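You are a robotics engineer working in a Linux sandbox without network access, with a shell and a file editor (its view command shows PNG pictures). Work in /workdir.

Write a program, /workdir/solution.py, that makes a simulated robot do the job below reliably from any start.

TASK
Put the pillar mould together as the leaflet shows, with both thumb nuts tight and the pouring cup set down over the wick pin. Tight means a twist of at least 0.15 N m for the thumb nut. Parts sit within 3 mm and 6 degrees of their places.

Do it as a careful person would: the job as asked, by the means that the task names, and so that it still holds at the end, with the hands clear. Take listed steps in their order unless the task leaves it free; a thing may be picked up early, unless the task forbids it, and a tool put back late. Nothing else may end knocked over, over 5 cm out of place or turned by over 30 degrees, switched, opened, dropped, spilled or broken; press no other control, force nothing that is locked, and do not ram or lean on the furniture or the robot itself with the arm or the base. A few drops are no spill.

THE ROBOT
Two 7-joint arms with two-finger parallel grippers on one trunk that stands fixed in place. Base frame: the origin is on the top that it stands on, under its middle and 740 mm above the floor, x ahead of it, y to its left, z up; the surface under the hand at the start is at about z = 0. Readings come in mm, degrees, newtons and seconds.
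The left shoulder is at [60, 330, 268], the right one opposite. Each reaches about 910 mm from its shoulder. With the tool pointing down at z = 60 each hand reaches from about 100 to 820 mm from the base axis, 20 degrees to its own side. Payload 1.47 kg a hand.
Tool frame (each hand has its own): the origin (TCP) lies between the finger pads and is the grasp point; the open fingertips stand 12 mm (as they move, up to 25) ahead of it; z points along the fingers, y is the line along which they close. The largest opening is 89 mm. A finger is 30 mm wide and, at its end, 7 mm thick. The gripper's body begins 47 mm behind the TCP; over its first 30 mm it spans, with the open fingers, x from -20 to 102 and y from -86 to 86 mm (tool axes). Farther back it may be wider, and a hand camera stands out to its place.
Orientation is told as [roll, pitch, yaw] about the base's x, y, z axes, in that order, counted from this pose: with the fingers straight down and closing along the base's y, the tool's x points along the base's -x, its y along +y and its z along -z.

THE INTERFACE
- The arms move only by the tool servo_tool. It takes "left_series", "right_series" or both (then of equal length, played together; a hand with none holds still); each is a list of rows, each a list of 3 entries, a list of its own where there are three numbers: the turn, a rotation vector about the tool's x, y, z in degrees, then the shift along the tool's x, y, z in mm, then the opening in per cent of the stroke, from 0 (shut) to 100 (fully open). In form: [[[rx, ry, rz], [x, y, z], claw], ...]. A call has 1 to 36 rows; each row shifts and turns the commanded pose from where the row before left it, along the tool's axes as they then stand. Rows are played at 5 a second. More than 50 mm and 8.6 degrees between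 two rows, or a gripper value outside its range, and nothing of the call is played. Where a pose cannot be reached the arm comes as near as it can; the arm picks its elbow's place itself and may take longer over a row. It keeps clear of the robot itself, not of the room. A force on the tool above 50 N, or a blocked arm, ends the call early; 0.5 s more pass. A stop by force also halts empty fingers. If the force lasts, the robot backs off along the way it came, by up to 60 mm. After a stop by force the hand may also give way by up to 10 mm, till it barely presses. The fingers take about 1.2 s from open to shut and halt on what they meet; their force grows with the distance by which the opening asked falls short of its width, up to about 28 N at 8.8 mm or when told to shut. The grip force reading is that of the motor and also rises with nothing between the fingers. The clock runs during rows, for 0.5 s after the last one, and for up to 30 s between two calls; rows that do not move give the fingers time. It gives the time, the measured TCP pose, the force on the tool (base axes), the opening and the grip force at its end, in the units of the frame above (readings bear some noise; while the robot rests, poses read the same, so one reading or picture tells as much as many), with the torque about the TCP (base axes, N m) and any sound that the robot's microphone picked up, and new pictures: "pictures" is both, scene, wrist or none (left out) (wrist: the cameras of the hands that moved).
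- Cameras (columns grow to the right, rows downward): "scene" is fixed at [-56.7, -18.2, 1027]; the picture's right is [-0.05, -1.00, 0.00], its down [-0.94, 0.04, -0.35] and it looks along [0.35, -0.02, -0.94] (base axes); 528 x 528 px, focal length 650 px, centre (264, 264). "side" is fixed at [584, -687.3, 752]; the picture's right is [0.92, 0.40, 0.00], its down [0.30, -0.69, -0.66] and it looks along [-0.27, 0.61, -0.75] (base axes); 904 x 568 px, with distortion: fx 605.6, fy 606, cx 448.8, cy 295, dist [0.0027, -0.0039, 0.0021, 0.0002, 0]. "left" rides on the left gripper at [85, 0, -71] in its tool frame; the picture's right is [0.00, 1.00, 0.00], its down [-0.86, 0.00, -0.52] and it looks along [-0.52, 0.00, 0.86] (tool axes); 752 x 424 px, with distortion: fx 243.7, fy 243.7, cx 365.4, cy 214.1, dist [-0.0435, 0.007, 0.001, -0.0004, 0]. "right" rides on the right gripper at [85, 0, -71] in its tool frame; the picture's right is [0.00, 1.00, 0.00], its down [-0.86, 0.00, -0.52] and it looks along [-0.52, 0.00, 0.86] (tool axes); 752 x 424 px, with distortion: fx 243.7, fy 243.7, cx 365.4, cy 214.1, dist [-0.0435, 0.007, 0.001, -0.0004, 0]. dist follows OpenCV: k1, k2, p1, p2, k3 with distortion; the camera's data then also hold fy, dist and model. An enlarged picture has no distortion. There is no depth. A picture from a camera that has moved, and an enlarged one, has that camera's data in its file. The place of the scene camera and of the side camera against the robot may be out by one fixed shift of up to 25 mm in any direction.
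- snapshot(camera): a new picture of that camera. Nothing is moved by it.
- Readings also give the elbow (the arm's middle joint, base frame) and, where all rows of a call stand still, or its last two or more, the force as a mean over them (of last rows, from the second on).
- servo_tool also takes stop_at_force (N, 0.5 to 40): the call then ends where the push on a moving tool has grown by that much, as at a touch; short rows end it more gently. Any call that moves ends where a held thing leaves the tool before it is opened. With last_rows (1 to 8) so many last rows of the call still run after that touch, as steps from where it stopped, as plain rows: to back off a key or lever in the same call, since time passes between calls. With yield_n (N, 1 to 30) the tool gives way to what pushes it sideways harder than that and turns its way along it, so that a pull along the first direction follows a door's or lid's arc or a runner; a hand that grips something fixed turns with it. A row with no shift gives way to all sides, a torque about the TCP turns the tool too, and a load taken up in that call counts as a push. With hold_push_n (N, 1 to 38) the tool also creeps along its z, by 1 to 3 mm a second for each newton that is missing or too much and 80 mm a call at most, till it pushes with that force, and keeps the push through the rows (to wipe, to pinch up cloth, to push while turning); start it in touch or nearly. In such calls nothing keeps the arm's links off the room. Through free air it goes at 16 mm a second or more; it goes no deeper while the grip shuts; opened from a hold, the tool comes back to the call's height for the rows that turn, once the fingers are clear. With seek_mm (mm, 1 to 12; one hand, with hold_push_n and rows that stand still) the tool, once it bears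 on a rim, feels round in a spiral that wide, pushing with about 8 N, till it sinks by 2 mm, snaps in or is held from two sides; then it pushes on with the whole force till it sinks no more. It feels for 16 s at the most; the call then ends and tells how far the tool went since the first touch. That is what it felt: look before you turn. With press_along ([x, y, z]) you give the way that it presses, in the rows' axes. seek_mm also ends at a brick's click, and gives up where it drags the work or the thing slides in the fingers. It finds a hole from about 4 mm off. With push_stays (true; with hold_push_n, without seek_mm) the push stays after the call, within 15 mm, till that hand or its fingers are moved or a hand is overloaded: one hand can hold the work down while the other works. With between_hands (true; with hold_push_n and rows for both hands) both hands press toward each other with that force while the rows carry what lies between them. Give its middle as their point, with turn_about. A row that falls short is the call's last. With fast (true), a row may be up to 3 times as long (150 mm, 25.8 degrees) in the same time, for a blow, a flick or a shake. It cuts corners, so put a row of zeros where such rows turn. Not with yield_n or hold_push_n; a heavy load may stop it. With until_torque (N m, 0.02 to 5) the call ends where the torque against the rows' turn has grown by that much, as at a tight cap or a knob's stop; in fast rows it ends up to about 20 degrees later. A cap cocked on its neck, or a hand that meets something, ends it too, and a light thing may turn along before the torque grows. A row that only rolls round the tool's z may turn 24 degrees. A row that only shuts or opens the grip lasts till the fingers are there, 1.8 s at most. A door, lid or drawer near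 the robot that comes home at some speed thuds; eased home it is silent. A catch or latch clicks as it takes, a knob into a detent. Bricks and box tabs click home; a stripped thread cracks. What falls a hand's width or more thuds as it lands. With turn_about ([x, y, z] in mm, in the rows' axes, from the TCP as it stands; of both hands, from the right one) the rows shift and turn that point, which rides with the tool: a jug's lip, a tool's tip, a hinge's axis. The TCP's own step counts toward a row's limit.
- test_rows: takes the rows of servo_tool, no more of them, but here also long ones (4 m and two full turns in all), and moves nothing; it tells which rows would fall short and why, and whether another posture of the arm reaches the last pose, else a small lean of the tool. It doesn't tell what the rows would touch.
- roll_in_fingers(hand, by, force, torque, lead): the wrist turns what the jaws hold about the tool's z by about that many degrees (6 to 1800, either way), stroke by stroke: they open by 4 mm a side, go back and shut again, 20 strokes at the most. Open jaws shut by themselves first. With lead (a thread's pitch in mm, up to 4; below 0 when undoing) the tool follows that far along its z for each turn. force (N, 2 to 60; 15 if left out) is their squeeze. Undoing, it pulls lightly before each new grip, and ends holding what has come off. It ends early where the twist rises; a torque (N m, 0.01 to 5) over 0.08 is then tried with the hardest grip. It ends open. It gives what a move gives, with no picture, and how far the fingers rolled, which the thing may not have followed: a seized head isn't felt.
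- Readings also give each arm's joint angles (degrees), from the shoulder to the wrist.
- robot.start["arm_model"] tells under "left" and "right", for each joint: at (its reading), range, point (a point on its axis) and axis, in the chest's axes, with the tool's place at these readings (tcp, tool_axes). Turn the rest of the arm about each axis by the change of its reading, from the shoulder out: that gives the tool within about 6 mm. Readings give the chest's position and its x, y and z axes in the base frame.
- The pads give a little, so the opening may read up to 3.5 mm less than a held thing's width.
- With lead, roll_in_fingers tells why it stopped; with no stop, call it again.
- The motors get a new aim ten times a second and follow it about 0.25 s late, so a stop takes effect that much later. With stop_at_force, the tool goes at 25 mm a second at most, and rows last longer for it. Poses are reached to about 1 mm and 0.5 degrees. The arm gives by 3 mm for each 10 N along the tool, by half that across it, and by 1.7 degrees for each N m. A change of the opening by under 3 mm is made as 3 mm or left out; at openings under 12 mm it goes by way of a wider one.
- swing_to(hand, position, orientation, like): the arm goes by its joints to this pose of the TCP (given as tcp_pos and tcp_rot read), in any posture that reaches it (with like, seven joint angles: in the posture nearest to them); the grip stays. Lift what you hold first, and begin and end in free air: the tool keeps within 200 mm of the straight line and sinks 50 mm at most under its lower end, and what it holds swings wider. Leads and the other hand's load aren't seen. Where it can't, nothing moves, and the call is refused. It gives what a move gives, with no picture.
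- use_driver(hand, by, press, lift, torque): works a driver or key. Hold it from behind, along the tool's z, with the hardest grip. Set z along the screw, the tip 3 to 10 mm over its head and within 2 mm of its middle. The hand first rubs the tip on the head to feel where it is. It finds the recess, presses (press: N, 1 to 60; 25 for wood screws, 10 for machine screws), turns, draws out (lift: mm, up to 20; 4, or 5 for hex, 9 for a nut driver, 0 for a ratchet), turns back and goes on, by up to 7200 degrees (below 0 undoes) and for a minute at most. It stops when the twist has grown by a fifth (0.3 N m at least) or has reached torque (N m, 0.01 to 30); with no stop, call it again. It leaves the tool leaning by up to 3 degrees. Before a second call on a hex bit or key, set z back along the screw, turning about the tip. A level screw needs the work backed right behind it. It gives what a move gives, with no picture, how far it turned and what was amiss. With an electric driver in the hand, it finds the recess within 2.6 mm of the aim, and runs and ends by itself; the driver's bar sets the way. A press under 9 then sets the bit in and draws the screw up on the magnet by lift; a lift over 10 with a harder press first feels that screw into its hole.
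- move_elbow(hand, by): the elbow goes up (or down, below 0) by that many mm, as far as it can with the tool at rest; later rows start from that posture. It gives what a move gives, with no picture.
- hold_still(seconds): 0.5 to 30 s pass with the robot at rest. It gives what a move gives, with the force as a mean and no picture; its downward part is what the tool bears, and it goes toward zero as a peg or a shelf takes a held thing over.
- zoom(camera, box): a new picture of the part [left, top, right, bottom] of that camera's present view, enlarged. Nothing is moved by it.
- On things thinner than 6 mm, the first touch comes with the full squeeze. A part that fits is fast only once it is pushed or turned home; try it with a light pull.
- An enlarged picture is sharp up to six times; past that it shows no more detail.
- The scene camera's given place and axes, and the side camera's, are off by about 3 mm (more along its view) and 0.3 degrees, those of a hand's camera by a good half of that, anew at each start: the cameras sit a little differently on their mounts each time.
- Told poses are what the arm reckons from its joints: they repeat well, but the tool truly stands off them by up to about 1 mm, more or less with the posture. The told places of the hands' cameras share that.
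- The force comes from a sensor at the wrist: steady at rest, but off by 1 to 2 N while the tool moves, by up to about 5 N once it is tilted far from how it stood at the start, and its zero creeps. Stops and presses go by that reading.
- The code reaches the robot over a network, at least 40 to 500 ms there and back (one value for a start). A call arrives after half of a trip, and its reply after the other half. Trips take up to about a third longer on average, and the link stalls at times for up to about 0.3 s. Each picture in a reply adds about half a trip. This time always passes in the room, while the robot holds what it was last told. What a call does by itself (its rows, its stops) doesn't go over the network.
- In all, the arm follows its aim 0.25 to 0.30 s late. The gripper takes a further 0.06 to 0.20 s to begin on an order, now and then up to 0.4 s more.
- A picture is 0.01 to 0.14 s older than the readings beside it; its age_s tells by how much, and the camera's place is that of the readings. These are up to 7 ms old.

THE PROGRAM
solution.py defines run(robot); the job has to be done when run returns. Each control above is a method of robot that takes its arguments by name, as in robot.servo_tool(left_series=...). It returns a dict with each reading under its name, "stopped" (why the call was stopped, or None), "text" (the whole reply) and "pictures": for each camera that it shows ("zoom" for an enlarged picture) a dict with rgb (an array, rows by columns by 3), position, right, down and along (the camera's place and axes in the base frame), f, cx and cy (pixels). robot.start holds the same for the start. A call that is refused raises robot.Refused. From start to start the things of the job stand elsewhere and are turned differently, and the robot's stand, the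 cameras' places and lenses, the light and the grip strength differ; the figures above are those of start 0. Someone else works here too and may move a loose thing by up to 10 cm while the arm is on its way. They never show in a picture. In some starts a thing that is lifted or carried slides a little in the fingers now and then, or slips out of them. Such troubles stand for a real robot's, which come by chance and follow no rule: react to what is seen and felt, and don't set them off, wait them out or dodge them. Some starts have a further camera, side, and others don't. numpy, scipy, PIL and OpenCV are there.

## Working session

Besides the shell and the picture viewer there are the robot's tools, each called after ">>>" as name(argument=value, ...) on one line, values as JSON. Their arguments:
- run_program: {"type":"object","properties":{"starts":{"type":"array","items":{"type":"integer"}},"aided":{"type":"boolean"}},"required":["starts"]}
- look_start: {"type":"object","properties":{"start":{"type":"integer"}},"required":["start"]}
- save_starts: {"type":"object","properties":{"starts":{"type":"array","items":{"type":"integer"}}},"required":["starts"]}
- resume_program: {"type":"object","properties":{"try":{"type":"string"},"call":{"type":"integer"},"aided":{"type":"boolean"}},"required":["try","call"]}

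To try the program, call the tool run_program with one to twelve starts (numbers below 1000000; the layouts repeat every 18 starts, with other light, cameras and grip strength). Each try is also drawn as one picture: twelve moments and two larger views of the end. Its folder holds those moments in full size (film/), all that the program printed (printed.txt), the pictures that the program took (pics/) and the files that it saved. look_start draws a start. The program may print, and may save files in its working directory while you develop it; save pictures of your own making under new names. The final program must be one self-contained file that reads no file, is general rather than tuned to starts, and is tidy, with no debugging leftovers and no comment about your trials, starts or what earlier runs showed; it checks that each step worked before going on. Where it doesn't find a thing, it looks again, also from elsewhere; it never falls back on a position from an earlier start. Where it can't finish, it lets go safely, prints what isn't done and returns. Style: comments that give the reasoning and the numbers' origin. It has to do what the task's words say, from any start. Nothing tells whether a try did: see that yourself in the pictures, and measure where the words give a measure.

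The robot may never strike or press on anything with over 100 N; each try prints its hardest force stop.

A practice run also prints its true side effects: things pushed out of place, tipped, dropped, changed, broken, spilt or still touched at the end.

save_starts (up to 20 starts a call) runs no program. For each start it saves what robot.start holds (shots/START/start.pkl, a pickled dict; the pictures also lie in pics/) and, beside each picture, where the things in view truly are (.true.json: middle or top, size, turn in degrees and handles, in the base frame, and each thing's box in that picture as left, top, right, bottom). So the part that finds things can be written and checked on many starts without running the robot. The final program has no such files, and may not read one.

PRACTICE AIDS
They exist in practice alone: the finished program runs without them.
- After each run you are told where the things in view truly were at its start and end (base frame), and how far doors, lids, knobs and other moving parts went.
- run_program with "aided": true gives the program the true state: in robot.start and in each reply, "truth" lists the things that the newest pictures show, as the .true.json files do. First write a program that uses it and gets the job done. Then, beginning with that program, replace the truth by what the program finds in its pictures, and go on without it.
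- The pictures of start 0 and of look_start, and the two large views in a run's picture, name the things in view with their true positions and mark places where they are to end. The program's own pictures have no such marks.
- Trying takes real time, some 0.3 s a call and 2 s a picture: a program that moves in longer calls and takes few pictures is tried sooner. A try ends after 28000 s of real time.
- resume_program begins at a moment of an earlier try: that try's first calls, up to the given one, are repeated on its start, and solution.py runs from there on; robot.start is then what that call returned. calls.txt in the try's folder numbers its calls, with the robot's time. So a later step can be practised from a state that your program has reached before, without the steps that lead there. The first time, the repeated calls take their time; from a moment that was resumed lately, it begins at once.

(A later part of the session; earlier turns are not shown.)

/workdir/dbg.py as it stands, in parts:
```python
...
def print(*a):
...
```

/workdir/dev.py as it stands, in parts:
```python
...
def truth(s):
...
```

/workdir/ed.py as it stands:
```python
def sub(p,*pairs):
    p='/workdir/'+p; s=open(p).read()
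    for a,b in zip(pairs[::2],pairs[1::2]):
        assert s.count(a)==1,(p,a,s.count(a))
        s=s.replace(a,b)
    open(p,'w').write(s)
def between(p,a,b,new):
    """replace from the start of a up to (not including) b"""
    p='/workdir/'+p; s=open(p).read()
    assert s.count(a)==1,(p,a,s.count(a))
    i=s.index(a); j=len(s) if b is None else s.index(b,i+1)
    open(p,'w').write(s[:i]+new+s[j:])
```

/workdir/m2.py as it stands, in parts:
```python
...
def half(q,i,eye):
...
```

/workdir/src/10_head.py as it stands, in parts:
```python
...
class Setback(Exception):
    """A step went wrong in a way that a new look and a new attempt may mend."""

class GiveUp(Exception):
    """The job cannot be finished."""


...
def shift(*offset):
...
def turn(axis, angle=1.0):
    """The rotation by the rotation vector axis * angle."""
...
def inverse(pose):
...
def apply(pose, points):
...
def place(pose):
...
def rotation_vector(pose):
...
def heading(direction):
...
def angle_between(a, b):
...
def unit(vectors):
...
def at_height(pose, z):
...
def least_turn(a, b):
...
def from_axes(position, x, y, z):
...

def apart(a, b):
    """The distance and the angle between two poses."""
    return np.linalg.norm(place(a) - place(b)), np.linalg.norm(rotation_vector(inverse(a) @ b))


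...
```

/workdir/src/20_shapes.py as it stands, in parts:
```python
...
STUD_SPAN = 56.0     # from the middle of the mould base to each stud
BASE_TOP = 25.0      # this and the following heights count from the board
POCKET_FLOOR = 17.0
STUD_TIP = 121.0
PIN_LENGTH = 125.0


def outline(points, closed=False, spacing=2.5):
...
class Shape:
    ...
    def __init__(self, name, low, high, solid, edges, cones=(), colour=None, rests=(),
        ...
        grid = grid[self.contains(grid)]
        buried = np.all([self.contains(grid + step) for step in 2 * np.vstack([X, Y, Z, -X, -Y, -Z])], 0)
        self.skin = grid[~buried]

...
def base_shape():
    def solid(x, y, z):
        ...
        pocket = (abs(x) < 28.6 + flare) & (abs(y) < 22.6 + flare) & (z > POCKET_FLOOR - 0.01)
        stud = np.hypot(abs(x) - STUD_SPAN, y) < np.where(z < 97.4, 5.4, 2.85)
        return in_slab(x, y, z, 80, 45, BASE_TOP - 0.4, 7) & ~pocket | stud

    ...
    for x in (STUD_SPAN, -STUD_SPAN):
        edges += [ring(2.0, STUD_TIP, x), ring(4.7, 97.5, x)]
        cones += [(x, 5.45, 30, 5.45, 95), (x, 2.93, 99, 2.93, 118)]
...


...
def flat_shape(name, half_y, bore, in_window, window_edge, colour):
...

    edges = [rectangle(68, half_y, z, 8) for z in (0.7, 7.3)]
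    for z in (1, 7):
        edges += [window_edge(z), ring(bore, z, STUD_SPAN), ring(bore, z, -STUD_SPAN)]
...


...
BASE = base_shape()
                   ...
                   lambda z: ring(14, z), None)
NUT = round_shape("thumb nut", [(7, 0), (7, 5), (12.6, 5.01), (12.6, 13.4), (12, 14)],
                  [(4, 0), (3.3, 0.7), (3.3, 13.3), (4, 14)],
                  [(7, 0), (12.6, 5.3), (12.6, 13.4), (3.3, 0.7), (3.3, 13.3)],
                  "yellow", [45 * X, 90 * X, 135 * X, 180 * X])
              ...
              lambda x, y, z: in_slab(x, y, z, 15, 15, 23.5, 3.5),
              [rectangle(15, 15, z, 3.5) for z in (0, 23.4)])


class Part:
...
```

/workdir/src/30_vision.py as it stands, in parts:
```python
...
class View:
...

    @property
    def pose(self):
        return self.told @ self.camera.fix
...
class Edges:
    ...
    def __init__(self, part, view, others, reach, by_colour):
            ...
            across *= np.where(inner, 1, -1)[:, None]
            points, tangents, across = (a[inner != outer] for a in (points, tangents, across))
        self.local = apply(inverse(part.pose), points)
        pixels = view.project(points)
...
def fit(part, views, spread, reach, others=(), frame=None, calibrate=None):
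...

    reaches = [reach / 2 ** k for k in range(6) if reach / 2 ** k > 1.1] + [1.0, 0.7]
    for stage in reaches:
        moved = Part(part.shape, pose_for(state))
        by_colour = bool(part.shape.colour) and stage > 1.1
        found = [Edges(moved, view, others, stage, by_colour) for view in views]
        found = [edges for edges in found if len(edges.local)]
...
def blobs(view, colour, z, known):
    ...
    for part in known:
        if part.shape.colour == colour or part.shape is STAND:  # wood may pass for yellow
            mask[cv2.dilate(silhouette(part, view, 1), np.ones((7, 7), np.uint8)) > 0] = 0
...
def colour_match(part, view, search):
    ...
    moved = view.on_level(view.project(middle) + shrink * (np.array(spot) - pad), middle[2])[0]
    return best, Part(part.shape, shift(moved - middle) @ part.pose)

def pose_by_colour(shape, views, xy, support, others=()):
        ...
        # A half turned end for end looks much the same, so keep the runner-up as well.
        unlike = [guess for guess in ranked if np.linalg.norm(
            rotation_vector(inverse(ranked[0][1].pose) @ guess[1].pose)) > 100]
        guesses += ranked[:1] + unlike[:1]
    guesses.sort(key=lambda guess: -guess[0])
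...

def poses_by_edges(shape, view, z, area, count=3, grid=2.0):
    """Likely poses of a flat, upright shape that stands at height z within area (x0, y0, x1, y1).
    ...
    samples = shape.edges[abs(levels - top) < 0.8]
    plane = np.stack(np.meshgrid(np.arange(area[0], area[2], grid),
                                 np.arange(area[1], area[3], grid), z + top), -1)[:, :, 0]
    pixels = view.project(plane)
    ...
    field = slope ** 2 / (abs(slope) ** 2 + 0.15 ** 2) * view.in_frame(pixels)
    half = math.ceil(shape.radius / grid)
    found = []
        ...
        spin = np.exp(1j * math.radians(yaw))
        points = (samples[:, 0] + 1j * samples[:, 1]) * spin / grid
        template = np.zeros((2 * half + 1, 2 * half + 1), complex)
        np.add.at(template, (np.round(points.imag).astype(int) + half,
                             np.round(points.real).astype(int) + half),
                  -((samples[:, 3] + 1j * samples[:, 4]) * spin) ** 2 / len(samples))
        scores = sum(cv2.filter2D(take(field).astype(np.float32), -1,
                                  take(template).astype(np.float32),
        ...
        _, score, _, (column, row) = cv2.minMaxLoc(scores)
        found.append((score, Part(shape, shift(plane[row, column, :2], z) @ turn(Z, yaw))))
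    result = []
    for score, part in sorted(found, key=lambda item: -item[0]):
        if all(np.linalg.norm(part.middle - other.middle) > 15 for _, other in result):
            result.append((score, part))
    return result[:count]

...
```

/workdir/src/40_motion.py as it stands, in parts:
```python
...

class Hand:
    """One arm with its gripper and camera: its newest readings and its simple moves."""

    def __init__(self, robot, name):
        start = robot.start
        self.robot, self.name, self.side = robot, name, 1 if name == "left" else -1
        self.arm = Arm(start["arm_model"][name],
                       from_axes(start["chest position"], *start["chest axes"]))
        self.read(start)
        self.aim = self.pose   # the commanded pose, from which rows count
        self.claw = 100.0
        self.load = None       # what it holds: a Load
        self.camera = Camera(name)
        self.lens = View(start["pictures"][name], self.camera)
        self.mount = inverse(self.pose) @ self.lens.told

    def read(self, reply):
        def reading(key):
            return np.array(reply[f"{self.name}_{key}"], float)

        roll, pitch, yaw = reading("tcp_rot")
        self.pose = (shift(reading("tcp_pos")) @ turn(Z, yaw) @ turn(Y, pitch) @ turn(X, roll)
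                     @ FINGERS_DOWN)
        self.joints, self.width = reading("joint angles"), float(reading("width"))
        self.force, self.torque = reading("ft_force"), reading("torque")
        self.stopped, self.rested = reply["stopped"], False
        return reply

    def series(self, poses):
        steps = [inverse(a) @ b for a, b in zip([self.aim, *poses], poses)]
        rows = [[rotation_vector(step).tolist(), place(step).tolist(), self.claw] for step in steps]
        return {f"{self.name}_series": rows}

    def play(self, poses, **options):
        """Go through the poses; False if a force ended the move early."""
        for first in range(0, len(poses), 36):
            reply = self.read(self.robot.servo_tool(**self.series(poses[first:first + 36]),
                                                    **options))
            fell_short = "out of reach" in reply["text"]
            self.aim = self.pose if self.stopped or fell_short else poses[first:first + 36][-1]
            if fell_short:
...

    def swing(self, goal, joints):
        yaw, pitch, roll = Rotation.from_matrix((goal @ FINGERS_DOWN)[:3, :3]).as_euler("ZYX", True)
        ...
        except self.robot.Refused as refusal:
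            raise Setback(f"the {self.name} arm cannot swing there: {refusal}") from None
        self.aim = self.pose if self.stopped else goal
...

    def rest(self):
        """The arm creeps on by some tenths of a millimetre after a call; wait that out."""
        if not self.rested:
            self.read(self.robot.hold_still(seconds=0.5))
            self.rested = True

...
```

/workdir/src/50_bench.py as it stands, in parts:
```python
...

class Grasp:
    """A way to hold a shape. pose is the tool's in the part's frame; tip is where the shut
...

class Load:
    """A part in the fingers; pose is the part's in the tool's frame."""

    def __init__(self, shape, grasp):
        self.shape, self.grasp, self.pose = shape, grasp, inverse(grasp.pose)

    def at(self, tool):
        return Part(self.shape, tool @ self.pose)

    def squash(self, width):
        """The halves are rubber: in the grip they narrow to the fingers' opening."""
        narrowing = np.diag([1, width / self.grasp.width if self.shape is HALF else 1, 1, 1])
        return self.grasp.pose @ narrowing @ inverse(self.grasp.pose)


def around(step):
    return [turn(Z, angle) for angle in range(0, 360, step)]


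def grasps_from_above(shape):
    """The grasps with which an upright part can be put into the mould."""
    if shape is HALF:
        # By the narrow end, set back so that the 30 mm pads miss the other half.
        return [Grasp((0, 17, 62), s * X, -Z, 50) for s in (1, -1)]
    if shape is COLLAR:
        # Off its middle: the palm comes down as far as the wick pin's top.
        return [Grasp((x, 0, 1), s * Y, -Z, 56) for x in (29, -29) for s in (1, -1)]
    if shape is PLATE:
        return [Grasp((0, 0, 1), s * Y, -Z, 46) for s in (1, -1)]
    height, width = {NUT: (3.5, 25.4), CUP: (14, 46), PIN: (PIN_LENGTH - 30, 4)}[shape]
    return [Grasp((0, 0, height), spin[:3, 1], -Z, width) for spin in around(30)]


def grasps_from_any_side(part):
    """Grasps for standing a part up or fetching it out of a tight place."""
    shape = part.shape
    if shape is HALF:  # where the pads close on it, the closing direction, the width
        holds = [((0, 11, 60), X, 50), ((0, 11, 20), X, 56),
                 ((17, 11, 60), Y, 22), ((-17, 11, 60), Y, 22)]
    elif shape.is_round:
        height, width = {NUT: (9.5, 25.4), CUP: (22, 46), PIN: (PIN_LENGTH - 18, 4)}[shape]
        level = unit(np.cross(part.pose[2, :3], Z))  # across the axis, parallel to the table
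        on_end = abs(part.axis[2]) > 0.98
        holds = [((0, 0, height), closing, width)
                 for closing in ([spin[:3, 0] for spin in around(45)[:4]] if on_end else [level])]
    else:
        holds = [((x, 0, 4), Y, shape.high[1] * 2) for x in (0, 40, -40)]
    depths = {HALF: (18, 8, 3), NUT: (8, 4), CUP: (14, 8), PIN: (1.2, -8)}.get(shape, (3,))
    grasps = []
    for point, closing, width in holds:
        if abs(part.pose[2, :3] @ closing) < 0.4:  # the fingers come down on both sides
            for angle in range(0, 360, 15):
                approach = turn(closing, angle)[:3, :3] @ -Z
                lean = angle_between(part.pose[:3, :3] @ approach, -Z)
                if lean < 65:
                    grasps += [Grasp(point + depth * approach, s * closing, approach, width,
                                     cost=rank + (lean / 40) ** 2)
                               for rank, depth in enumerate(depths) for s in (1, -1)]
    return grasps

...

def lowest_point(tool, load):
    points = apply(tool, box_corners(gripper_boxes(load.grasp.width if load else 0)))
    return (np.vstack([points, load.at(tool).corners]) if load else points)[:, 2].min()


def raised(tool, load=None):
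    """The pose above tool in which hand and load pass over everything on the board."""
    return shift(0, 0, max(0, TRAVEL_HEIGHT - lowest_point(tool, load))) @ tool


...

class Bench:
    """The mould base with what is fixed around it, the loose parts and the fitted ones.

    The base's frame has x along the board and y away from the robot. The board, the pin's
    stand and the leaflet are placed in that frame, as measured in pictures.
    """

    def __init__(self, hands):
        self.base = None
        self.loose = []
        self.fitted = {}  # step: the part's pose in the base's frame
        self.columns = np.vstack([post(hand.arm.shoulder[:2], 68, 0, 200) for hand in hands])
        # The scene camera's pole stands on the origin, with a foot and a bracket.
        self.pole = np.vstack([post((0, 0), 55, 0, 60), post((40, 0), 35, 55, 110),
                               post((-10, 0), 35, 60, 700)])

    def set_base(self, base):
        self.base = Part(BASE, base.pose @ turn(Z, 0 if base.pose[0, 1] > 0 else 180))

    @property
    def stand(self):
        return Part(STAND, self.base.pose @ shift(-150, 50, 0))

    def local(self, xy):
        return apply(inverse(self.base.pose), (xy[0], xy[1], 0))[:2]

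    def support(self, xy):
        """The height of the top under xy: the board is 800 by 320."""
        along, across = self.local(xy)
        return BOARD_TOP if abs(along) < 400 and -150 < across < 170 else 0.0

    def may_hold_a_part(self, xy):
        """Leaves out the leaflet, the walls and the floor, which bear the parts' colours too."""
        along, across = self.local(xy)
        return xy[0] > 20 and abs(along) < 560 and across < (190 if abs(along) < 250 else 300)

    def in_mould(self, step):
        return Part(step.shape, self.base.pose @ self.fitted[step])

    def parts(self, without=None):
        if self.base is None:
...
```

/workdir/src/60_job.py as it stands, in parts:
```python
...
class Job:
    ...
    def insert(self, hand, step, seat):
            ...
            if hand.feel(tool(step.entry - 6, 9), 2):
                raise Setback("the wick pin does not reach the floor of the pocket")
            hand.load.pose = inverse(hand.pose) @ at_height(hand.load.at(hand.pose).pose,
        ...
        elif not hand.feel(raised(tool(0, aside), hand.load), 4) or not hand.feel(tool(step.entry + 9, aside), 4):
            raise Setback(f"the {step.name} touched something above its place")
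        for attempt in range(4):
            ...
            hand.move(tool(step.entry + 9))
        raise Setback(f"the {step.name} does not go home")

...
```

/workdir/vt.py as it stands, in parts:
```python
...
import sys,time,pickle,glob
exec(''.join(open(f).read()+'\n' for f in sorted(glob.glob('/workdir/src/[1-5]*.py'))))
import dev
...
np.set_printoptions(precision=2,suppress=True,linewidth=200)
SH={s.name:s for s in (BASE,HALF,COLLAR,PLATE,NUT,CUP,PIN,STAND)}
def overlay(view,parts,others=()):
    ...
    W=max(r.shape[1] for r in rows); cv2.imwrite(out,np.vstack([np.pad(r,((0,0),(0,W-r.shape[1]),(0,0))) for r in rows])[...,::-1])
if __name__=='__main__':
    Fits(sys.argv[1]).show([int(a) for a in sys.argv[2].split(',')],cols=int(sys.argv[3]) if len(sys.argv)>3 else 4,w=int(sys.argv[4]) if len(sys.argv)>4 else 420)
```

View /workdir/v/f.png

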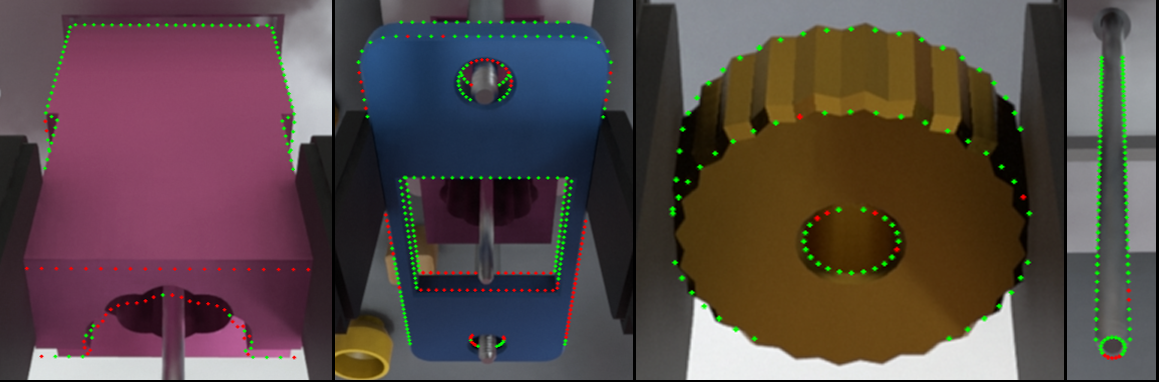

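```bash
cd /workdir && cat > e.py <<'E'
from ed import *
sub('src/20_shapes.py',
"""    edges = [rectangle(68, half_y, z, 8) for z in (0.7, 7.3)]
""","""    edges = [rectangle(68 - rim, half_y - rim, z, 8 - rim)
             for z, rim in ((0.7, 0), (7.3, 0), (8, 0.7))]
""",
"""[(7, 0), (12.6, 5.3), (12.6, 13.4), (3.3, 0.7), (3.3, 13.3)],""",
"""[(7, 0), (12.6, 5.3), (12.6, 13.4), (12, 14), (3.3, 0.7), (3.3, 13.3), (4, 14)],""")
sub('src/30_vision.py',
"""            points, tangents, across = (a[inner != outer] for a in (points, tangents, across))
""","""            keep = inner != outer
            for other in others:
                if other.shape.colour == part.shape.colour:  # no border shows against it
                    keep &= ~crosses(other, points + 3 * across, -sight, SIGHT_STEPS)
            points, tangents, across = points[keep], tangents[keep], across[keep]
""")
E
python3 e.py; cat > t2.py <<'E'
from vt import *
F=Fits(9)
for n in (17,19,24,26,31,33,62,64,71,73,78,80,85,87,92,94):
    a,b,views,others,f=F.get(n)
    s=f"{n} {a.shape.name} old {f['share']:.2f}"
    for reach in (1,4):
        o,sh=fit(a,views,f['spread'],reach,others,frame=f['frame'])
        d=inverse(f['frame']); m=d@o.pose@inverse(a.pose)@inverse(d)
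        s+=f" | r{reach} {sh:.2f} {place(m).round(1)} {rotation_vector(m).round(1)}"
    print(s)
E
python3 t2.py
```

```text
17 wick pin old 0.89 | r1 0.92 [0.1 0.2 0.1] [ 0.1 -0.   0. ] | r4 0.89 [0.1 0.2 0.1] [ 0.1 -0.   0. ]
19 wick pin old 0.87 | r1 0.87 [-0.1 -0.  -0. ] [-0.1 -0.   0. ] | r4 0.87 [-0.1 -0.  -0.1] [-0. -0.  0.]
24 mould half old 0.95 | r1 0.46 [-0.2  0.2  0. ] [0.1 0.4 0.2] | r4 0.95 [0.3 0.1 4.8] [-0.1 -0.6 -0. ]
26 mould half old 1.00 | r1 1.00 [-0.1  0.1  0.1] [ 0.1  0.  -0. ] | r4 1.00 [-0.1  0.1  0.1] [ 0.1  0.  -0. ]
31 mould half old 0.99 | r1 0.99 [ 0.1  0.2 -0.1] [-0.   0.   0.1] | r4 0.99 [ 0.1  0.2 -0.1] [0.  0.  0.1]
33 mould half old 0.66 | r1 0.99 [ 0.   0.  -0.1] [0.1 0.1 0.1] | r4 0.66 [-0.5 -0.1 -1.3] [-0.   1.1  0.1]
62 clamp collar old 0.83 | r1 0.84 [-0.1  0.1 -0.3] [-0.3  0.1  0. ] | r4 0.84 [-0.1  0.1 -0.3] [-0.3  0.1  0.1]
64 clamp collar old 0.64 | r1 0.80 [-0.1  0.   0.1] [-0. -0.  0.] | r4 0.80 [-0.1  0.   0.1] [-0. -0.  0.]
71 top plate old 0.93 | r1 0.85 [-0.5 -0.   0.2] [0.  0.  0.1] | r4 0.84 [-0.5 -0.   0.2] [0.  0.  0.1]
73 top plate old 0.94 | r1 0.87 [-0.  -0.   0.1] [ 0.1 -0.   0. ] | r4 0.87 [-0.  -0.   0.1] [ 0.1 -0.   0. ]
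78 thumb nut old 0.94 | r1 0.98 [-1.3  0.1  0.7] [ 0.1 -0.1 -0. ] | r4 0.98 [-1.3  0.1  0.7] [ 0.1 -0.1  0. ]
80 thumb nut old 0.94 | r1 0.95 [ 0.2  0.1 -0.3] [0.2 0.7 0. ] | r4 0.96 [ 0.2  0.1 -0.4] [0.1 0.6 0. ]
85 thumb nut old 0.94 | r1 0.91 [-1.2  0.   1. ] [-0.2  0.1  0. ] | r4 0.93 [-1.3  0.   1. ] [-0.1  0.2  0. ]
87 thumb nut old 0.95 | r1 0.90 [-0.8  0.   1.2] [-0.1 -4.1  0. ] | r4 0.88 [-0.8  0.   1.2] [-0.1 -4.1  0. ]
92 pouring cup old 0.94 | r1 0.95 [-0.   0.3 -0.3] [ 1.   0.2 -0. ] | r4 0.94 [-0.   0.3 -0.3] [ 1.   0.2 -0. ]
94 pouring cup old 0.96 | r1 0.96 [-0. -0. -0.] [ 0.1  0.  -0. ] | r4 0.96 [ 0. -0. -0.] [ 0.2  0.  -0. ]
```

```bash
cd /workdir && cat > e.py <<'E'
from ed import *
sub('src/20_shapes.py',
"""[(7, 0), (7, 5), (12.6, 5.01), (12.6, 13.4), (12, 14)],""","""[(7, 0), (7, 5), (12.45, 5.01), (12.45, 13.4), (11.85, 14)],""",
"""[(7, 0), (12.6, 5.3), (12.6, 13.4), (12, 14), (3.3, 0.7), (3.3, 13.3), (4, 14)],""",
"""[(7, 0), (12.45, 5.3), (12.45, 13.4), (11.85, 14),
                   (3.3, 0.7), (3.3, 13.3), (4, 14)],""")
sub('src/30_vision.py',
"""    reaches = [reach / 2 ** k for k in range(6) if reach / 2 ** k > 1.1] + [1.0, 0.7]
    for stage in reaches:
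        moved = Part(part.shape, pose_for(state))
        by_colour = bool(part.shape.colour) and stage > 1.1
""","""    coarse = [reach / 2 ** k for k in range(6) if reach / 2 ** k > 1.1]
    stages = [(stage, bool(part.shape.colour)) for stage in coarse]
    stages += [(stage, False) for stage in (1.8, 1.0, 0.7) if stage <= reach]
    for stage, by_colour in stages:
        moved = Part(part.shape, pose_for(state))
""")
E
python3 e.py; cat > t2.py <<'E'
from vt import *
F=Fits(9)
for n in F.S:
    if 34<=n<=57 or n in (65,66): continue
    a,b,views,others,f=F.get(n)
    if 'spread' not in f or 'calibrate' in f['who'] or a.shape is BASE: continue
    s=f"{n} {f['who'][:10]} {a.shape.name} old {f['share']:.2f} {b.middle.round(1)} {b.tilt:.1f}"
    for reach in (f['reach'],):
        o,sh=fit(a,views,f['spread'],reach,others,frame=f['frame'])
        s+=f" | r{reach} {sh:.2f} {(o.middle-b.middle).round(1)} {o.tilt:.1f}"
    print(s)
E
python3 t2.py
```

```text
13 find_plate top plate old 1.00 [ 403.9 -289.5   21.2] 0.3 | r6 0.85 [-0. -0. -0.] 0.5
14 find_pin<s wick pin old 0.98 [413.5  80.   74.2] 0.2 | r3 0.98 [ 0. -0.  0.] 0.2
15 confirm<pi wick pin old 0.76 [412.9  79.7  74.1] 0.4 | r4 0.75 [ 0. -0. -0.] 0.4
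16 confirm<pi wick pin old 0.83 [412.9  79.8  74. ] 0.4 | r4 0.83 [ 0. -0. -0.] 0.4
17 sight_load wick pin old 0.89 [362.8 -70.  230.4] 0.2 | r4 0.88 [ 0.  0. -0.] 0.2
19 sight_load wick pin old 0.87 [363.4 -70.1  97.7] 0.3 | r4 0.88 [ 0.  0. -0.] 0.3
21 do wick pin old 0.93 [359.5 -70.5  74.6] 3.5 | r3 0.93 [ 0. -0. -0.] 3.5
22 confirm<pi mould half old 0.92 [ 233.3 -104.6   49.1] 0.1 | r8 0.91 [ 0. -0. -0.] 0.1
23 confirm<pi mould half old 0.95 [ 233.5 -104.5   48. ] 0.2 | r4 0.95 [ 0.  0. -0.] 0.2
24 sight_load mould half old 0.95 [348.6 -70.3 203. ] 0.5 | r4 0.95 [-0.  0. -0.] 0.5
26 sight_load mould half old 1.00 [347.2 -70.2  83.3] 0.1 | r4 1.00 [-0. -0. -0.] 0.1
28 do mould half old 0.85 [351.6 -70.5  66. ] 0.0 | r3 0.85 [-0.  0.  0.] 0.0
29 confirm<pi mould half old 0.98 [295.  268.   49.1] 0.1 | r8 0.98 [-0.  0. -0.] 0.1
30 confirm<pi mould half old 0.85 [294.7 268.5  48.4] 0.0 | r4 0.86 [ 0. -0.  0.] 0.0
31 sight_load mould half old 0.99 [377.1 -70.7 207.8] 0.1 | r4 0.99 [-0.  0. -0.] 0.1
33 sight_load mould half old 0.66 [377.8 -69.9  84.4] 1.0 | r4 0.99 [ 0.  -0.  -1.1] 0.1
59 do mould half old 0.86 [372.9 -71.   66. ] 0.2 | r3 0.87 [ 0. -0.  0.] 0.2
60 confirm<pi clamp collar old 0.98 [ 297.1 -290.1   19.9] 0.3 | r8 0.94 [-0.  -0.   0.2] 0.2
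61 confirm<pi clamp collar old 0.97 [ 297.1 -290.2   19.8] 0.2 | r4 0.89 [ 0. -0.  0.] 0.2
62 sight_load clamp collar old 0.83 [362.9 -70.6 172.4] 0.3 | r4 0.84 [ 0.   0.2 -0.2] 0.2
64 sight_load clamp collar old 0.64 [362.5 -70.8 120.3] 1.0 | r4 0.80 [0.  0.5 0. ] 0.2
68 do clamp collar old 0.91 [362.8 -70.4  68.9] 0.4 | r3 0.78 [ 0.1 -0.1  0.4] 0.2
69 confirm<pi top plate old 1.00 [ 402.8 -289.6   20.8] 0.2 | r8 0.90 [-0.   0.   0.1] 0.2
70 confirm<pi top plate old 0.99 [ 402.9 -289.6   20.7] 0.3 | r4 0.84 [ 0.  -0.   0.1] 0.3
71 sight_load top plate old 0.93 [362.4 -70.6 172.3] 0.2 | r4 0.85 [-0.1 -0.1 -0.1] 0.2
73 sight_load top plate old 0.94 [363.1 -70.2 143.1] 0.1 | r4 0.87 [-0.  -0.1 -0.1] 0.1
75 do top plate old 0.90 [363.5 -69.8 110.8] 0.4 | r3 0.85 [-0.  -0.1 -0.2] 0.4
76 confirm<pi thumb nut old 0.95 [ 490.6 -407.4   16.2] 0.1 | r8 0.86 [-0.1  0.3  1. ] 0.1
77 confirm<pi thumb nut old 0.94 [ 490.9 -407.8   15. ] 0.2 | r4 0.87 [0.1 0.  0.2] 0.2
78 sight_load thumb nut old 0.94 [ 363.1 -127.7  173.8] 0.6 | r4 0.95 [0. 1. 1.] 0.3
80 sight_load thumb nut old 0.94 [ 362.9 -126.3  146.3] 0.3 | r4 0.95 [0. 1. 1.] 0.4
82 do thumb nut old 0.40 [ 362.2 -125.7  127.2] 1.5 | r3 0.33 [ 0.1 -0.5 -1.9] 2.1
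83 confirm<pi thumb nut old 0.93 [457.2 -33.4  15.6] 0.1 | r8 0.86 [ 0.2 -0.4  1.3] 0.3
84 confirm<pi thumb nut old 0.84 [457.1 -33.1  15.2] 0.1 | r4 0.80 [ 0.2 -0.1  0.6] 0.1
85 sight_load thumb nut old 0.94 [363.4 -13.7 175.2] 4.4 | r4 0.88 [-0.6  0.  -0.5] 0.2
87 sight_load thumb nut old 0.95 [363.3 -13.9 146.3] 0.2 | r4 0.89 [-0.5 -0.  -0.4] 4.3
89 do thumb nut old 0.85 [363.4 -13.5 121.9] 1.5 | r3 0.84 [0.6 0.3 1.1] 1.2
90 confirm<pi pouring cup old 0.99 [461.  184.   23.8] 0.2 | r8 0.99 [0. 0. 0.] 0.2
91 confirm<pi pouring cup old 0.95 [461.  183.8  23.5] 0.2 | r4 0.96 [-0. -0. -0.] 0.2
92 sight_load pouring cup old 0.94 [362.9 -70.3 184.4] 0.8 | r4 0.94 [ 0. -0.  0.] 0.8
94 sight_load pouring cup old 0.96 [362.6 -70.1 162.6] 0.1 | r4 0.96 [-0.  0. -0.] 0.0
96 do pouring cup old 0.98 [363.2 -70.7 122.3] 0.5 | r3 0.98 [ 0.  0. -0.] 0.5
```

```bash
cd /workdir && ls runs/009_start0/film; cat > t3.py <<'E'
from vt import *
F=Fits(9)
# views that show the supports after collar and plate have gone
for i,v in enumerate(F.V):
    if v[5]>200 and v[2] is not None:
        w=F.view(i); px=w.project(np.array([[298,-290,17],[403,-290,17.]]))
        print(i,v[1],v[5],w.in_frame(px),round(w.pixels_per_mm(np.array([350,-290,17.])),1))
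E
python3 t3.py | grep True
```

```text
00_0s.png
01_24s.png
02_56s.png
03_79s.png
04_106s.png
05_134s.png
06_191s.png
07_245s.png
08_305s.png
09_378s.png
10_742s.png
11_842s.png
57 right 220 [ True  True] 3.4
59 right 225 [ True  True] 3.7
```

```bash
cd /workdir && cat > t3.py <<'E'
from vt import *
F=Fits(9)
v=F.view(57,F.get(79)[2][0].camera.fix)
res=0.25
xs=np.arange(250,450,res); ys=np.arange(-370,-210,res)
P=np.stack([*np.meshgrid(xs,ys),np.full((len(ys),len(xs)),17.)],-1)
im=cv2.remap(np.clip(v.rgb*1.3,0,255).astype(np.uint8),v.project(P).astype(np.float32),None,cv2.INTER_CUBIC)
for x in range(250,450,20): cv2.putText(im,str(x),(int((x-250)/res),12),0,0.35,(255,0,0)); cv2.line(im,(int((x-250)/res),0),(int((x-250)/res),640),(255,0,0),1) if 0 else None
for y in range(-370,-210,20): cv2.putText(im,str(y),(0,int((y+370)/res)),0,0.35,(255,0,0))
tile([im,np.clip(v.rgb,0,255).astype(np.uint8)],cols=2,h=400)
E
python3 t3.py
```

```text
(no output)
```

View /workdir/v/f.png

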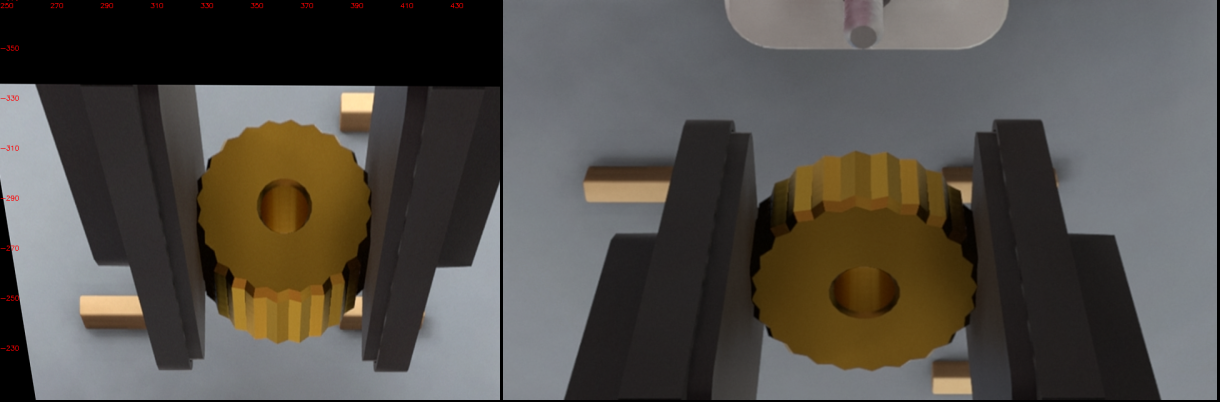

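```bash
cd /workdir && cat > t4.py <<'E'
import sys,glob,re
src=open('src/20_shapes.py').read()
for top,floor,sh in ((25,17,97.5),(26,18,97.5),(26,18,98),(25.5,17.5,97.5),(25,18,97.5)):
    g={}
    t=''.join(open(f).read()+'\n' for f in sorted(glob.glob('src/[1-3]*.py')))
    t=t.replace('BASE_TOP = 25.0',f'BASE_TOP = {top}').replace('POCKET_FLOOR = 17.0',f'POCKET_FLOOR = {floor}').replace('ring(4.7, 97.5, x)',f'ring(4.7, {sh}, x)')
    v=open('vt.py').read()
    v=re.sub(r"exec\(''.join.*\n","",v).replace("__name__=='__main__'","0")
    exec(t+v,g)
    F=g['Fits'](9); np=g['np']; fixes={}
    out=f"{top} {floor} {sh}:"
    for n,f in F.S.items():
        if 'calibrate' in f['who']:
            a,b,views,others,_=F.get(n)
            cam=g['Camera'](views[0].camera.name)
            for w in views: w.camera=cam
            o,s=g['fit'](a,views,f['spread'],8,calibrate=cam); fixes[cam.name]=cam.fix
            res=[]
            for w in views:
                e=g['Edges'](o,w,[],0.7,False); gp,tr=e.match(e.levels(o.pose),0.3); ok=tr>0.1*tr.max(); res.append(np.sqrt(np.mean((gp[ok]/e.scale)**2)))
            out+=f" {cam.name} share {s:.3f} rms {np.mean(res):.3f} fix {cam.fix[:3,3].round(1)}"
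    print(out); out="    z:"
    for n in (23,30,61,70,77,84,91):
        a,b,views,others,f=F.get(n)
        for w in views: w.camera.fix=fixes[w.camera.name]
        o,s=g['fit'](b,views,g['FREE'],4,others); out+=f" {o.shape.name[-5:]} {o.middle.round(1)}"
    print(out)
E
python3 t4.py; python3 -c "
import dev
print([(t['name'][-5:],t['centre']) for t in dev.truth(0)])"
```

```text
25 17 97.5: left share 0.920 rms 0.176 fix [1.9 1.1 1.8] right share 0.957 rms 0.167 fix [ 0.3  1.4 -3.2]
    z:  half [ 233.5 -104.5   48. ]  half [294.7 268.5  48.4] ollar [ 297.1 -290.1   19.8] plate [ 402.9 -289.6   20.8] b nut [ 490.9 -407.8   15.2] b nut [457.3 -33.2  15.8] g cup [461.  183.8  23.5]
26 18 97.5: left share 0.919 rms 0.184 fix [1.9 0.9 1.1] right share 0.941 rms 0.177 fix [ 0.2  1.  -3.8]
    z:  half [ 233.5 -104.4   48.4]  half [294.7 268.5  49.1] ollar [ 297.2 -290.2   20.5] plate [ 403.  -289.5   21.3] b nut [ 491.  -408.    15.3] b nut [457.1 -33.   15.9] g cup [461.  183.7  24. ]
26 18 98: left share 0.930 rms 0.175 fix [1.9 1.  1.1] right share 0.950 rms 0.172 fix [ 0.2  1.1 -3.9]
    z:  half [ 233.5 -104.4   48.5]  half [294.7 268.5  49.1] ollar [ 297.2 -290.2   20.5] plate [ 403.  -289.6   21.3] b nut [ 491.  -408.    15.4] b nut [457.1 -33.   15.9] g cup [461.  183.7  24.1]
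25.5 17.5 97.5: left share 0.929 rms 0.177 fix [1.9 1.1 1.4] right share 0.957 rms 0.168 fix [ 0.2  1.3 -3.5]
    z:  half [ 233.5 -104.5   48.3]  half [294.7 268.5  48.8] ollar [ 297.2 -290.2   20.2] plate [ 402.9 -289.6   21. ] b nut [ 491.  -407.9   15.2] b nut [457.2 -33.1  15.9] g cup [461.  183.7  23.8]
25 18 97.5: left share 0.925 rms 0.179 fix [1.9 1.1 1.8] right share 0.956 rms 0.169 fix [ 0.3  1.4 -3.2]
    z:  half [ 233.5 -104.5   48. ]  half [294.7 268.5  48.4] ollar [ 297.1 -290.1   19.9] plate [ 402.9 -289.6   20.8] b nut [ 490.9 -407.8   15.2] b nut [457.3 -33.2  15.8] g cup [461.  183.8  23.5]
[('k pin', [413.0, 80.0, 75.0]), (' half', [295.0, 269.0, 49.0]), (' half', [234.0, -104.0, 49.0]), ('ollar', [298.0, -290.0, 21.0]), ('plate', [403.0, -290.0, 21.0]), ('g cup', [461.0, 184.0, 25.0]), ('b nut', [457.0, -33.0, 16.0]), ('b nut', [491.0, -408.0, 16.0]), ('aflet', [646.0, -57.0, 133.0]), (' base', [363.0, -70.0, 70.0]), ('board', [373.0, -70.0, 17.0])]
```

```bash
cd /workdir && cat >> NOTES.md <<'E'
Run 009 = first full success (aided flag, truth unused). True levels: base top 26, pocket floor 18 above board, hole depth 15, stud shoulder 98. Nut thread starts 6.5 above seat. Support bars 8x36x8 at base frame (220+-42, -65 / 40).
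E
cat > e.py <<'E'
from ed import *
sub('src/10_head.py',
'''class GiveUp(Exception):''','''class OutOfReach(Setback):
    """An arm cannot take a pose that it was thought to reach."""


class GiveUp(Exception):''',
'''def apart(a, b):
    """The distance and the angle between two poses."""
    return np.linalg.norm(place(a) - place(b)), np.linalg.norm(rotation_vector(inverse(a) @ b))
''','''def alike(a, b, distance, angle):
    """Whether two poses lie within that distance and angle of each other."""
    return (math.dist(place(a), place(b)) < distance
            and np.linalg.norm(rotation_vector(inverse(a) @ b)) < angle)


def about(point, rotation):
    return shift(point) @ rotation @ shift(-np.asarray(point))
''')
sub('src/20_shapes.py','BASE_TOP = 25.0','BASE_TOP = 26.0','POCKET_FLOOR = 17.0','POCKET_FLOOR = 18.0',
'z < 97.4','z < 97.9','ring(4.7, 97.5, x)','ring(4.7, 98, x)',
'''        buried = np.all([self.contains(grid + step) for step in 2 * np.vstack([X, Y, Z, -X, -Y, -Z])], 0)
''','''        buried = np.all([self.contains(grid + 2 * way) for way in (X, Y, Z, -X, -Y, -Z)], axis=0)
''',
'''              [rectangle(15, 15, z, 3.5) for z in (0, 23.4)])
''','''              [rectangle(15, 15, z, 3.5) for z in (0, 23.4)])
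BAR = Shape("wooden bar", (-4, -18, 0), (4, 18, 8), lambda x, y, z: z < 8, [rectangle(4, 18, 8)])
''',
'''    @property
    def middle(self):''','''    def moved(self, motion):
        return Part(self.shape, motion @ self.pose)

    @property
    def middle(self):''')
sub('src/30_vision.py',
'''or part.shape is STAND:  # wood''','''or part.shape in (STAND, BAR):  # wood''')
between('src/30_vision.py','def poses_by_edges','    plane = np.stack','''def poses_by_edges(part, view, area, count=3, grid=2.0):
    """Likely places within area (x0, y0, x1, y1) for a part that rests as it does over the origin.

    The picture is mapped onto the level at which the part has most edges, and these are
    slid and turned over it. Edge directions are doubled, so light and dark may swap.
    """
    samples = part.shape.edges_from(apply(inverse(part.pose), (0, 0, 1e4)))
    points, tangents = apply(part.pose, samples[:, :3]), samples[:, 3:] @ part.pose[:3, :3].T
    top = max(points[:, 2], key=lambda z: (abs(points[:, 2] - z) < 0.5).sum() + z / 99)
    on_top = abs(points[:, 2] - top) < 0.5
    points, tangents = points[on_top] @ (1, 1j, 0), tangents[on_top] @ (1, 1j, 0)
''')
sub('src/30_vision.py','grid), z + top), -1)','grid), top), -1)',
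'half = math.ceil(shape.radius / grid)','half = math.ceil(part.shape.radius / grid)',
'''        points = (samples[:, 0] + 1j * samples[:, 1]) * spin / grid
''','''        cells = np.round(points * spin / grid) + half * (1 + 1j)
''',
'''        np.add.at(template, (np.round(points.imag).astype(int) + half,
                             np.round(points.real).astype(int) + half),
                  -((samples[:, 3] + 1j * samples[:, 4]) * spin) ** 2 / len(samples))
''','''        np.add.at(template, (cells.imag.astype(int), cells.real.astype(int)),
                  -(tangents * spin) ** 2 / len(cells))
''',
'''Part(shape, shift(plane[row, column, :2], z) @ turn(Z, yaw))))''','''part.moved(shift(plane[row, column, :2], 0) @ turn(Z, yaw))))''',
'''    for score, part in sorted(found, key=lambda item: -item[0]):
        if all(np.linalg.norm(part.middle - other.middle) > 15 for _, other in result):
            result.append((score, part))
''','''    for score, guess in sorted(found, key=lambda item: -item[0]):
        if all(math.dist(guess.middle, other.middle) > 15 for _, other in result):
            result.append((score, guess))
''',
'''return best, Part(part.shape, shift(moved - middle) @ part.pose)''','''return best, part.moved(shift(moved - middle))''',
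'''        unlike = [guess for guess in ranked if np.linalg.norm(
            rotation_vector(inverse(ranked[0][1].pose) @ guess[1].pose)) > 100]
''','''        unlike = [guess for guess in ranked
                  if not alike(guess[1].pose, ranked[0][1].pose, math.inf, 100)]
''')

between('src/40_motion.py','class Hand:','    def swing(self','''class Hand:
    """One arm with its gripper and camera: its newest readings and its simple moves."""

    def __init__(self, robot, name):
        start = robot.start
        self.robot, self.name, self.side = robot, name, 1 if name == "left" else -1
        self.arm = Arm(start["arm_model"][name],
                       from_axes(start["chest position"], *start["chest axes"]))
        self.load = None       # what it holds: a Load
        self.read(start)
        self.aim = self.pose   # the commanded pose, from which rows count
        self.claw = 100.0
        self.shunned = []      # poses at which it has failed
        self.camera = Camera(name)
        self.lens = View(start["pictures"][name], self.camera)
        self.mount = inverse(self.pose) @ self.lens.told

    def own(self, x, y, z, yaw):
        """A pose with the fingers down, given for the left hand and mirrored for the right."""
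        return pointing_down((x, y * self.side, z), yaw * self.side)

    def read(self, reply):
        def reading(key):
            return np.array(reply[f"{self.name}_{key}"], float)

        roll, pitch, yaw = reading("tcp_rot")
        self.pose = (shift(reading("tcp_pos")) @ turn(Z, yaw) @ turn(Y, pitch) @ turn(X, roll)
                     @ FINGERS_DOWN)
        self.joints, self.width = reading("joint angles"), float(reading("width"))
        self.force = reading("ft_force")
        self.stopped, self.rested = reply["stopped"], False
        if self.load and self.width < self.load.width - 2.5:
            name, self.load, self.aim = self.load.shape.name, None, self.pose
            raise Setback(f"the {name} has slipped out of the fingers")
        return reply

    def series(self, poses):
        steps = [inverse(a) @ b for a, b in zip([self.aim, *poses], poses)]
        rows = [[rotation_vector(step).tolist(), place(step).tolist(), self.claw] for step in steps]
        return {f"{self.name}_series": rows}

    def play(self, poses, **options):
        """Go through the poses; False if the touch that was asked for ended the move early."""
        for first in range(0, len(poses), 36):
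            batch = poses[first:first + 36]
            reply = self.read(self.robot.servo_tool(**self.series(batch), **options))
            fell_short = "out of reach" in reply["text"]
            self.aim = self.pose if self.stopped or fell_short else batch[-1]
            if fell_short:
                raise OutOfReach(f"the {self.name} arm fell short of a pose")
            if self.stopped and "as much as was asked" in self.stopped:
                return False
            if self.stopped:
                raise Setback(f"the {self.name} hand was stopped: {self.stopped}")
        return True

    def reaches(self, goal):
        """Ask the robot whether a straight move to goal is open to this arm."""
        reply = self.robot.test_rows(**self.series(straight(self.aim, goal, 35, 7)))
        return bool(reply.get("every row is in reach"))

    def move(self, goal):
        """A straight move through free air."""
        for _ in range(3):
            self.play(straight(self.aim, goal, 35, 7))
            if alike(self.pose, goal, 2.2, 1.3):  # what friction in the joints may leave
                return
            self.aim = self.pose  # a push or a roll has moved the commanded pose

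    def feel(self, goal, force, step=5.0):
        """A straight, slow move that ends at a touch; True if it got all the way."""
        return self.play(straight(self.aim, goal, step, 3), stop_at_force=force)

    def home_in(self, goal, point, force):
        """Come down the last few mm to goal so that point (tool frame) is right over its place.

        Friction leaves the joints up to 1 mm short, so each step adds what the one before
        left undone. Returns that correction, for going on downward; None after a touch.
        """
        bias, target = np.eye(4), apply(goal, point)
        for height in (6, 4, 2, 0):
            if not self.feel(bias @ shift(0, 0, height) @ goal, force):
                return None
            miss = 0.8 * (target - apply(self.pose, point))
            twist = 0.8 * rotation_vector(goal @ inverse(self.pose))[2]
            bias = shift(*miss[:2], 0) @ about(target, turn(Z, twist)) @ bias
        return bias

''')
sub('src/40_motion.py','raise Setback(f"the {self.name} arm cannot swing there','raise OutOfReach(f"the {self.name} arm cannot swing there',
'''    def rest(self):
        """The arm creeps on by some tenths of a millimetre after a call; wait that out."""
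        if not self.rested:
            self.read(self.robot.hold_still(seconds=0.5))
''','''    def roll(self, by, torque):
        """Screw down what stands between the fingers; True once it takes that torque."""
        self.read(self.robot.roll_in_fingers(hand=self.name, by=by, torque=torque,
                                             lead=THREAD_PITCH))
        self.aim, self.claw = self.pose, 100 * self.width / STROKE
        return "rose to the torque" in str(self.stopped)

    def rest(self, seconds=0.5):
        """The arm creeps on by some tenths of a millimetre after a call; wait that out."""
        if not self.rested:
            self.read(self.robot.hold_still(seconds=seconds))
''')
sub('src/20_shapes.py','PIN_LENGTH = 125.0\n','PIN_LENGTH = 125.0\nTHREAD_PITCH = 1.0\n')

between('src/50_bench.py','class Load:','def around','''class Load:
    """A part that the tool has just shut on. pose is the part's in the tool's frame."""

    def __init__(self, part, grasp, tool, width):
        self.shape, self.grasp, self.width, self.origin = part.shape, grasp, width, part.pose
        # The pads centre and square the part; along their faces it stays as it was met.
        error = inverse(part.pose @ grasp.pose) @ tool
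        self.pose = inverse(grasp.pose @ shift(place(error) * (1, 0, 1))
                            @ turn(Y, rotation_vector(error)[1]))

    def at(self, tool):
        return Part(self.shape, tool @ self.pose)

    def squash(self):
        """The halves are rubber: in the grip they narrow to the fingers' opening."""
        narrowing = np.diag([1, self.width / self.grasp.width if self.shape is HALF else 1, 1, 1])
        return self.grasp.pose @ narrowing @ inverse(self.grasp.pose)


''')
between('src/50_bench.py','def grasps_from_above','# -----','''def grasps_from_above(shape):
    """The grasps with which an upright part can be put into the mould."""
    if shape is HALF:
        # By the narrow end, set back so that the 30 mm pads miss the other half.
        return [Grasp((0, 17, 58), s * X, -Z, 50) for s in (1, -1)]
    if shape is COLLAR:
        # Off its middle, since the palm comes down as far as the wick pin's top.
        return [Grasp((x, 0, z), s * Y, -Z, 56, cost) for x in (31, -31) for s in (1, -1)
                for z, cost in ((-4, 0), (1, 2))]
    if shape is PLATE:
        return [Grasp((0, 0, 1), s * Y, -Z, 46) for s in (1, -1)]
    height, width = {NUT: (2.5, 25.4), CUP: (11, 46), PIN: (PIN_LENGTH - 34, 4)}[shape]
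    return [Grasp((0, 0, height), spin[:3, 1], -Z, width) for spin in around(30)]


def grasps_from_any_side(part):
    """Grasps for standing a part up or fetching it out of a tight place."""
    shape = part.shape
    if shape is HALF:  # where the pads close on it, the closing direction, the width
        holds = [((0, 11, 62), X, 50), ((0, 11, 20), X, 56),
                 ((17, 11, 60), Y, 22), ((-17, 11, 60), Y, 22)]
    elif shape.is_round:
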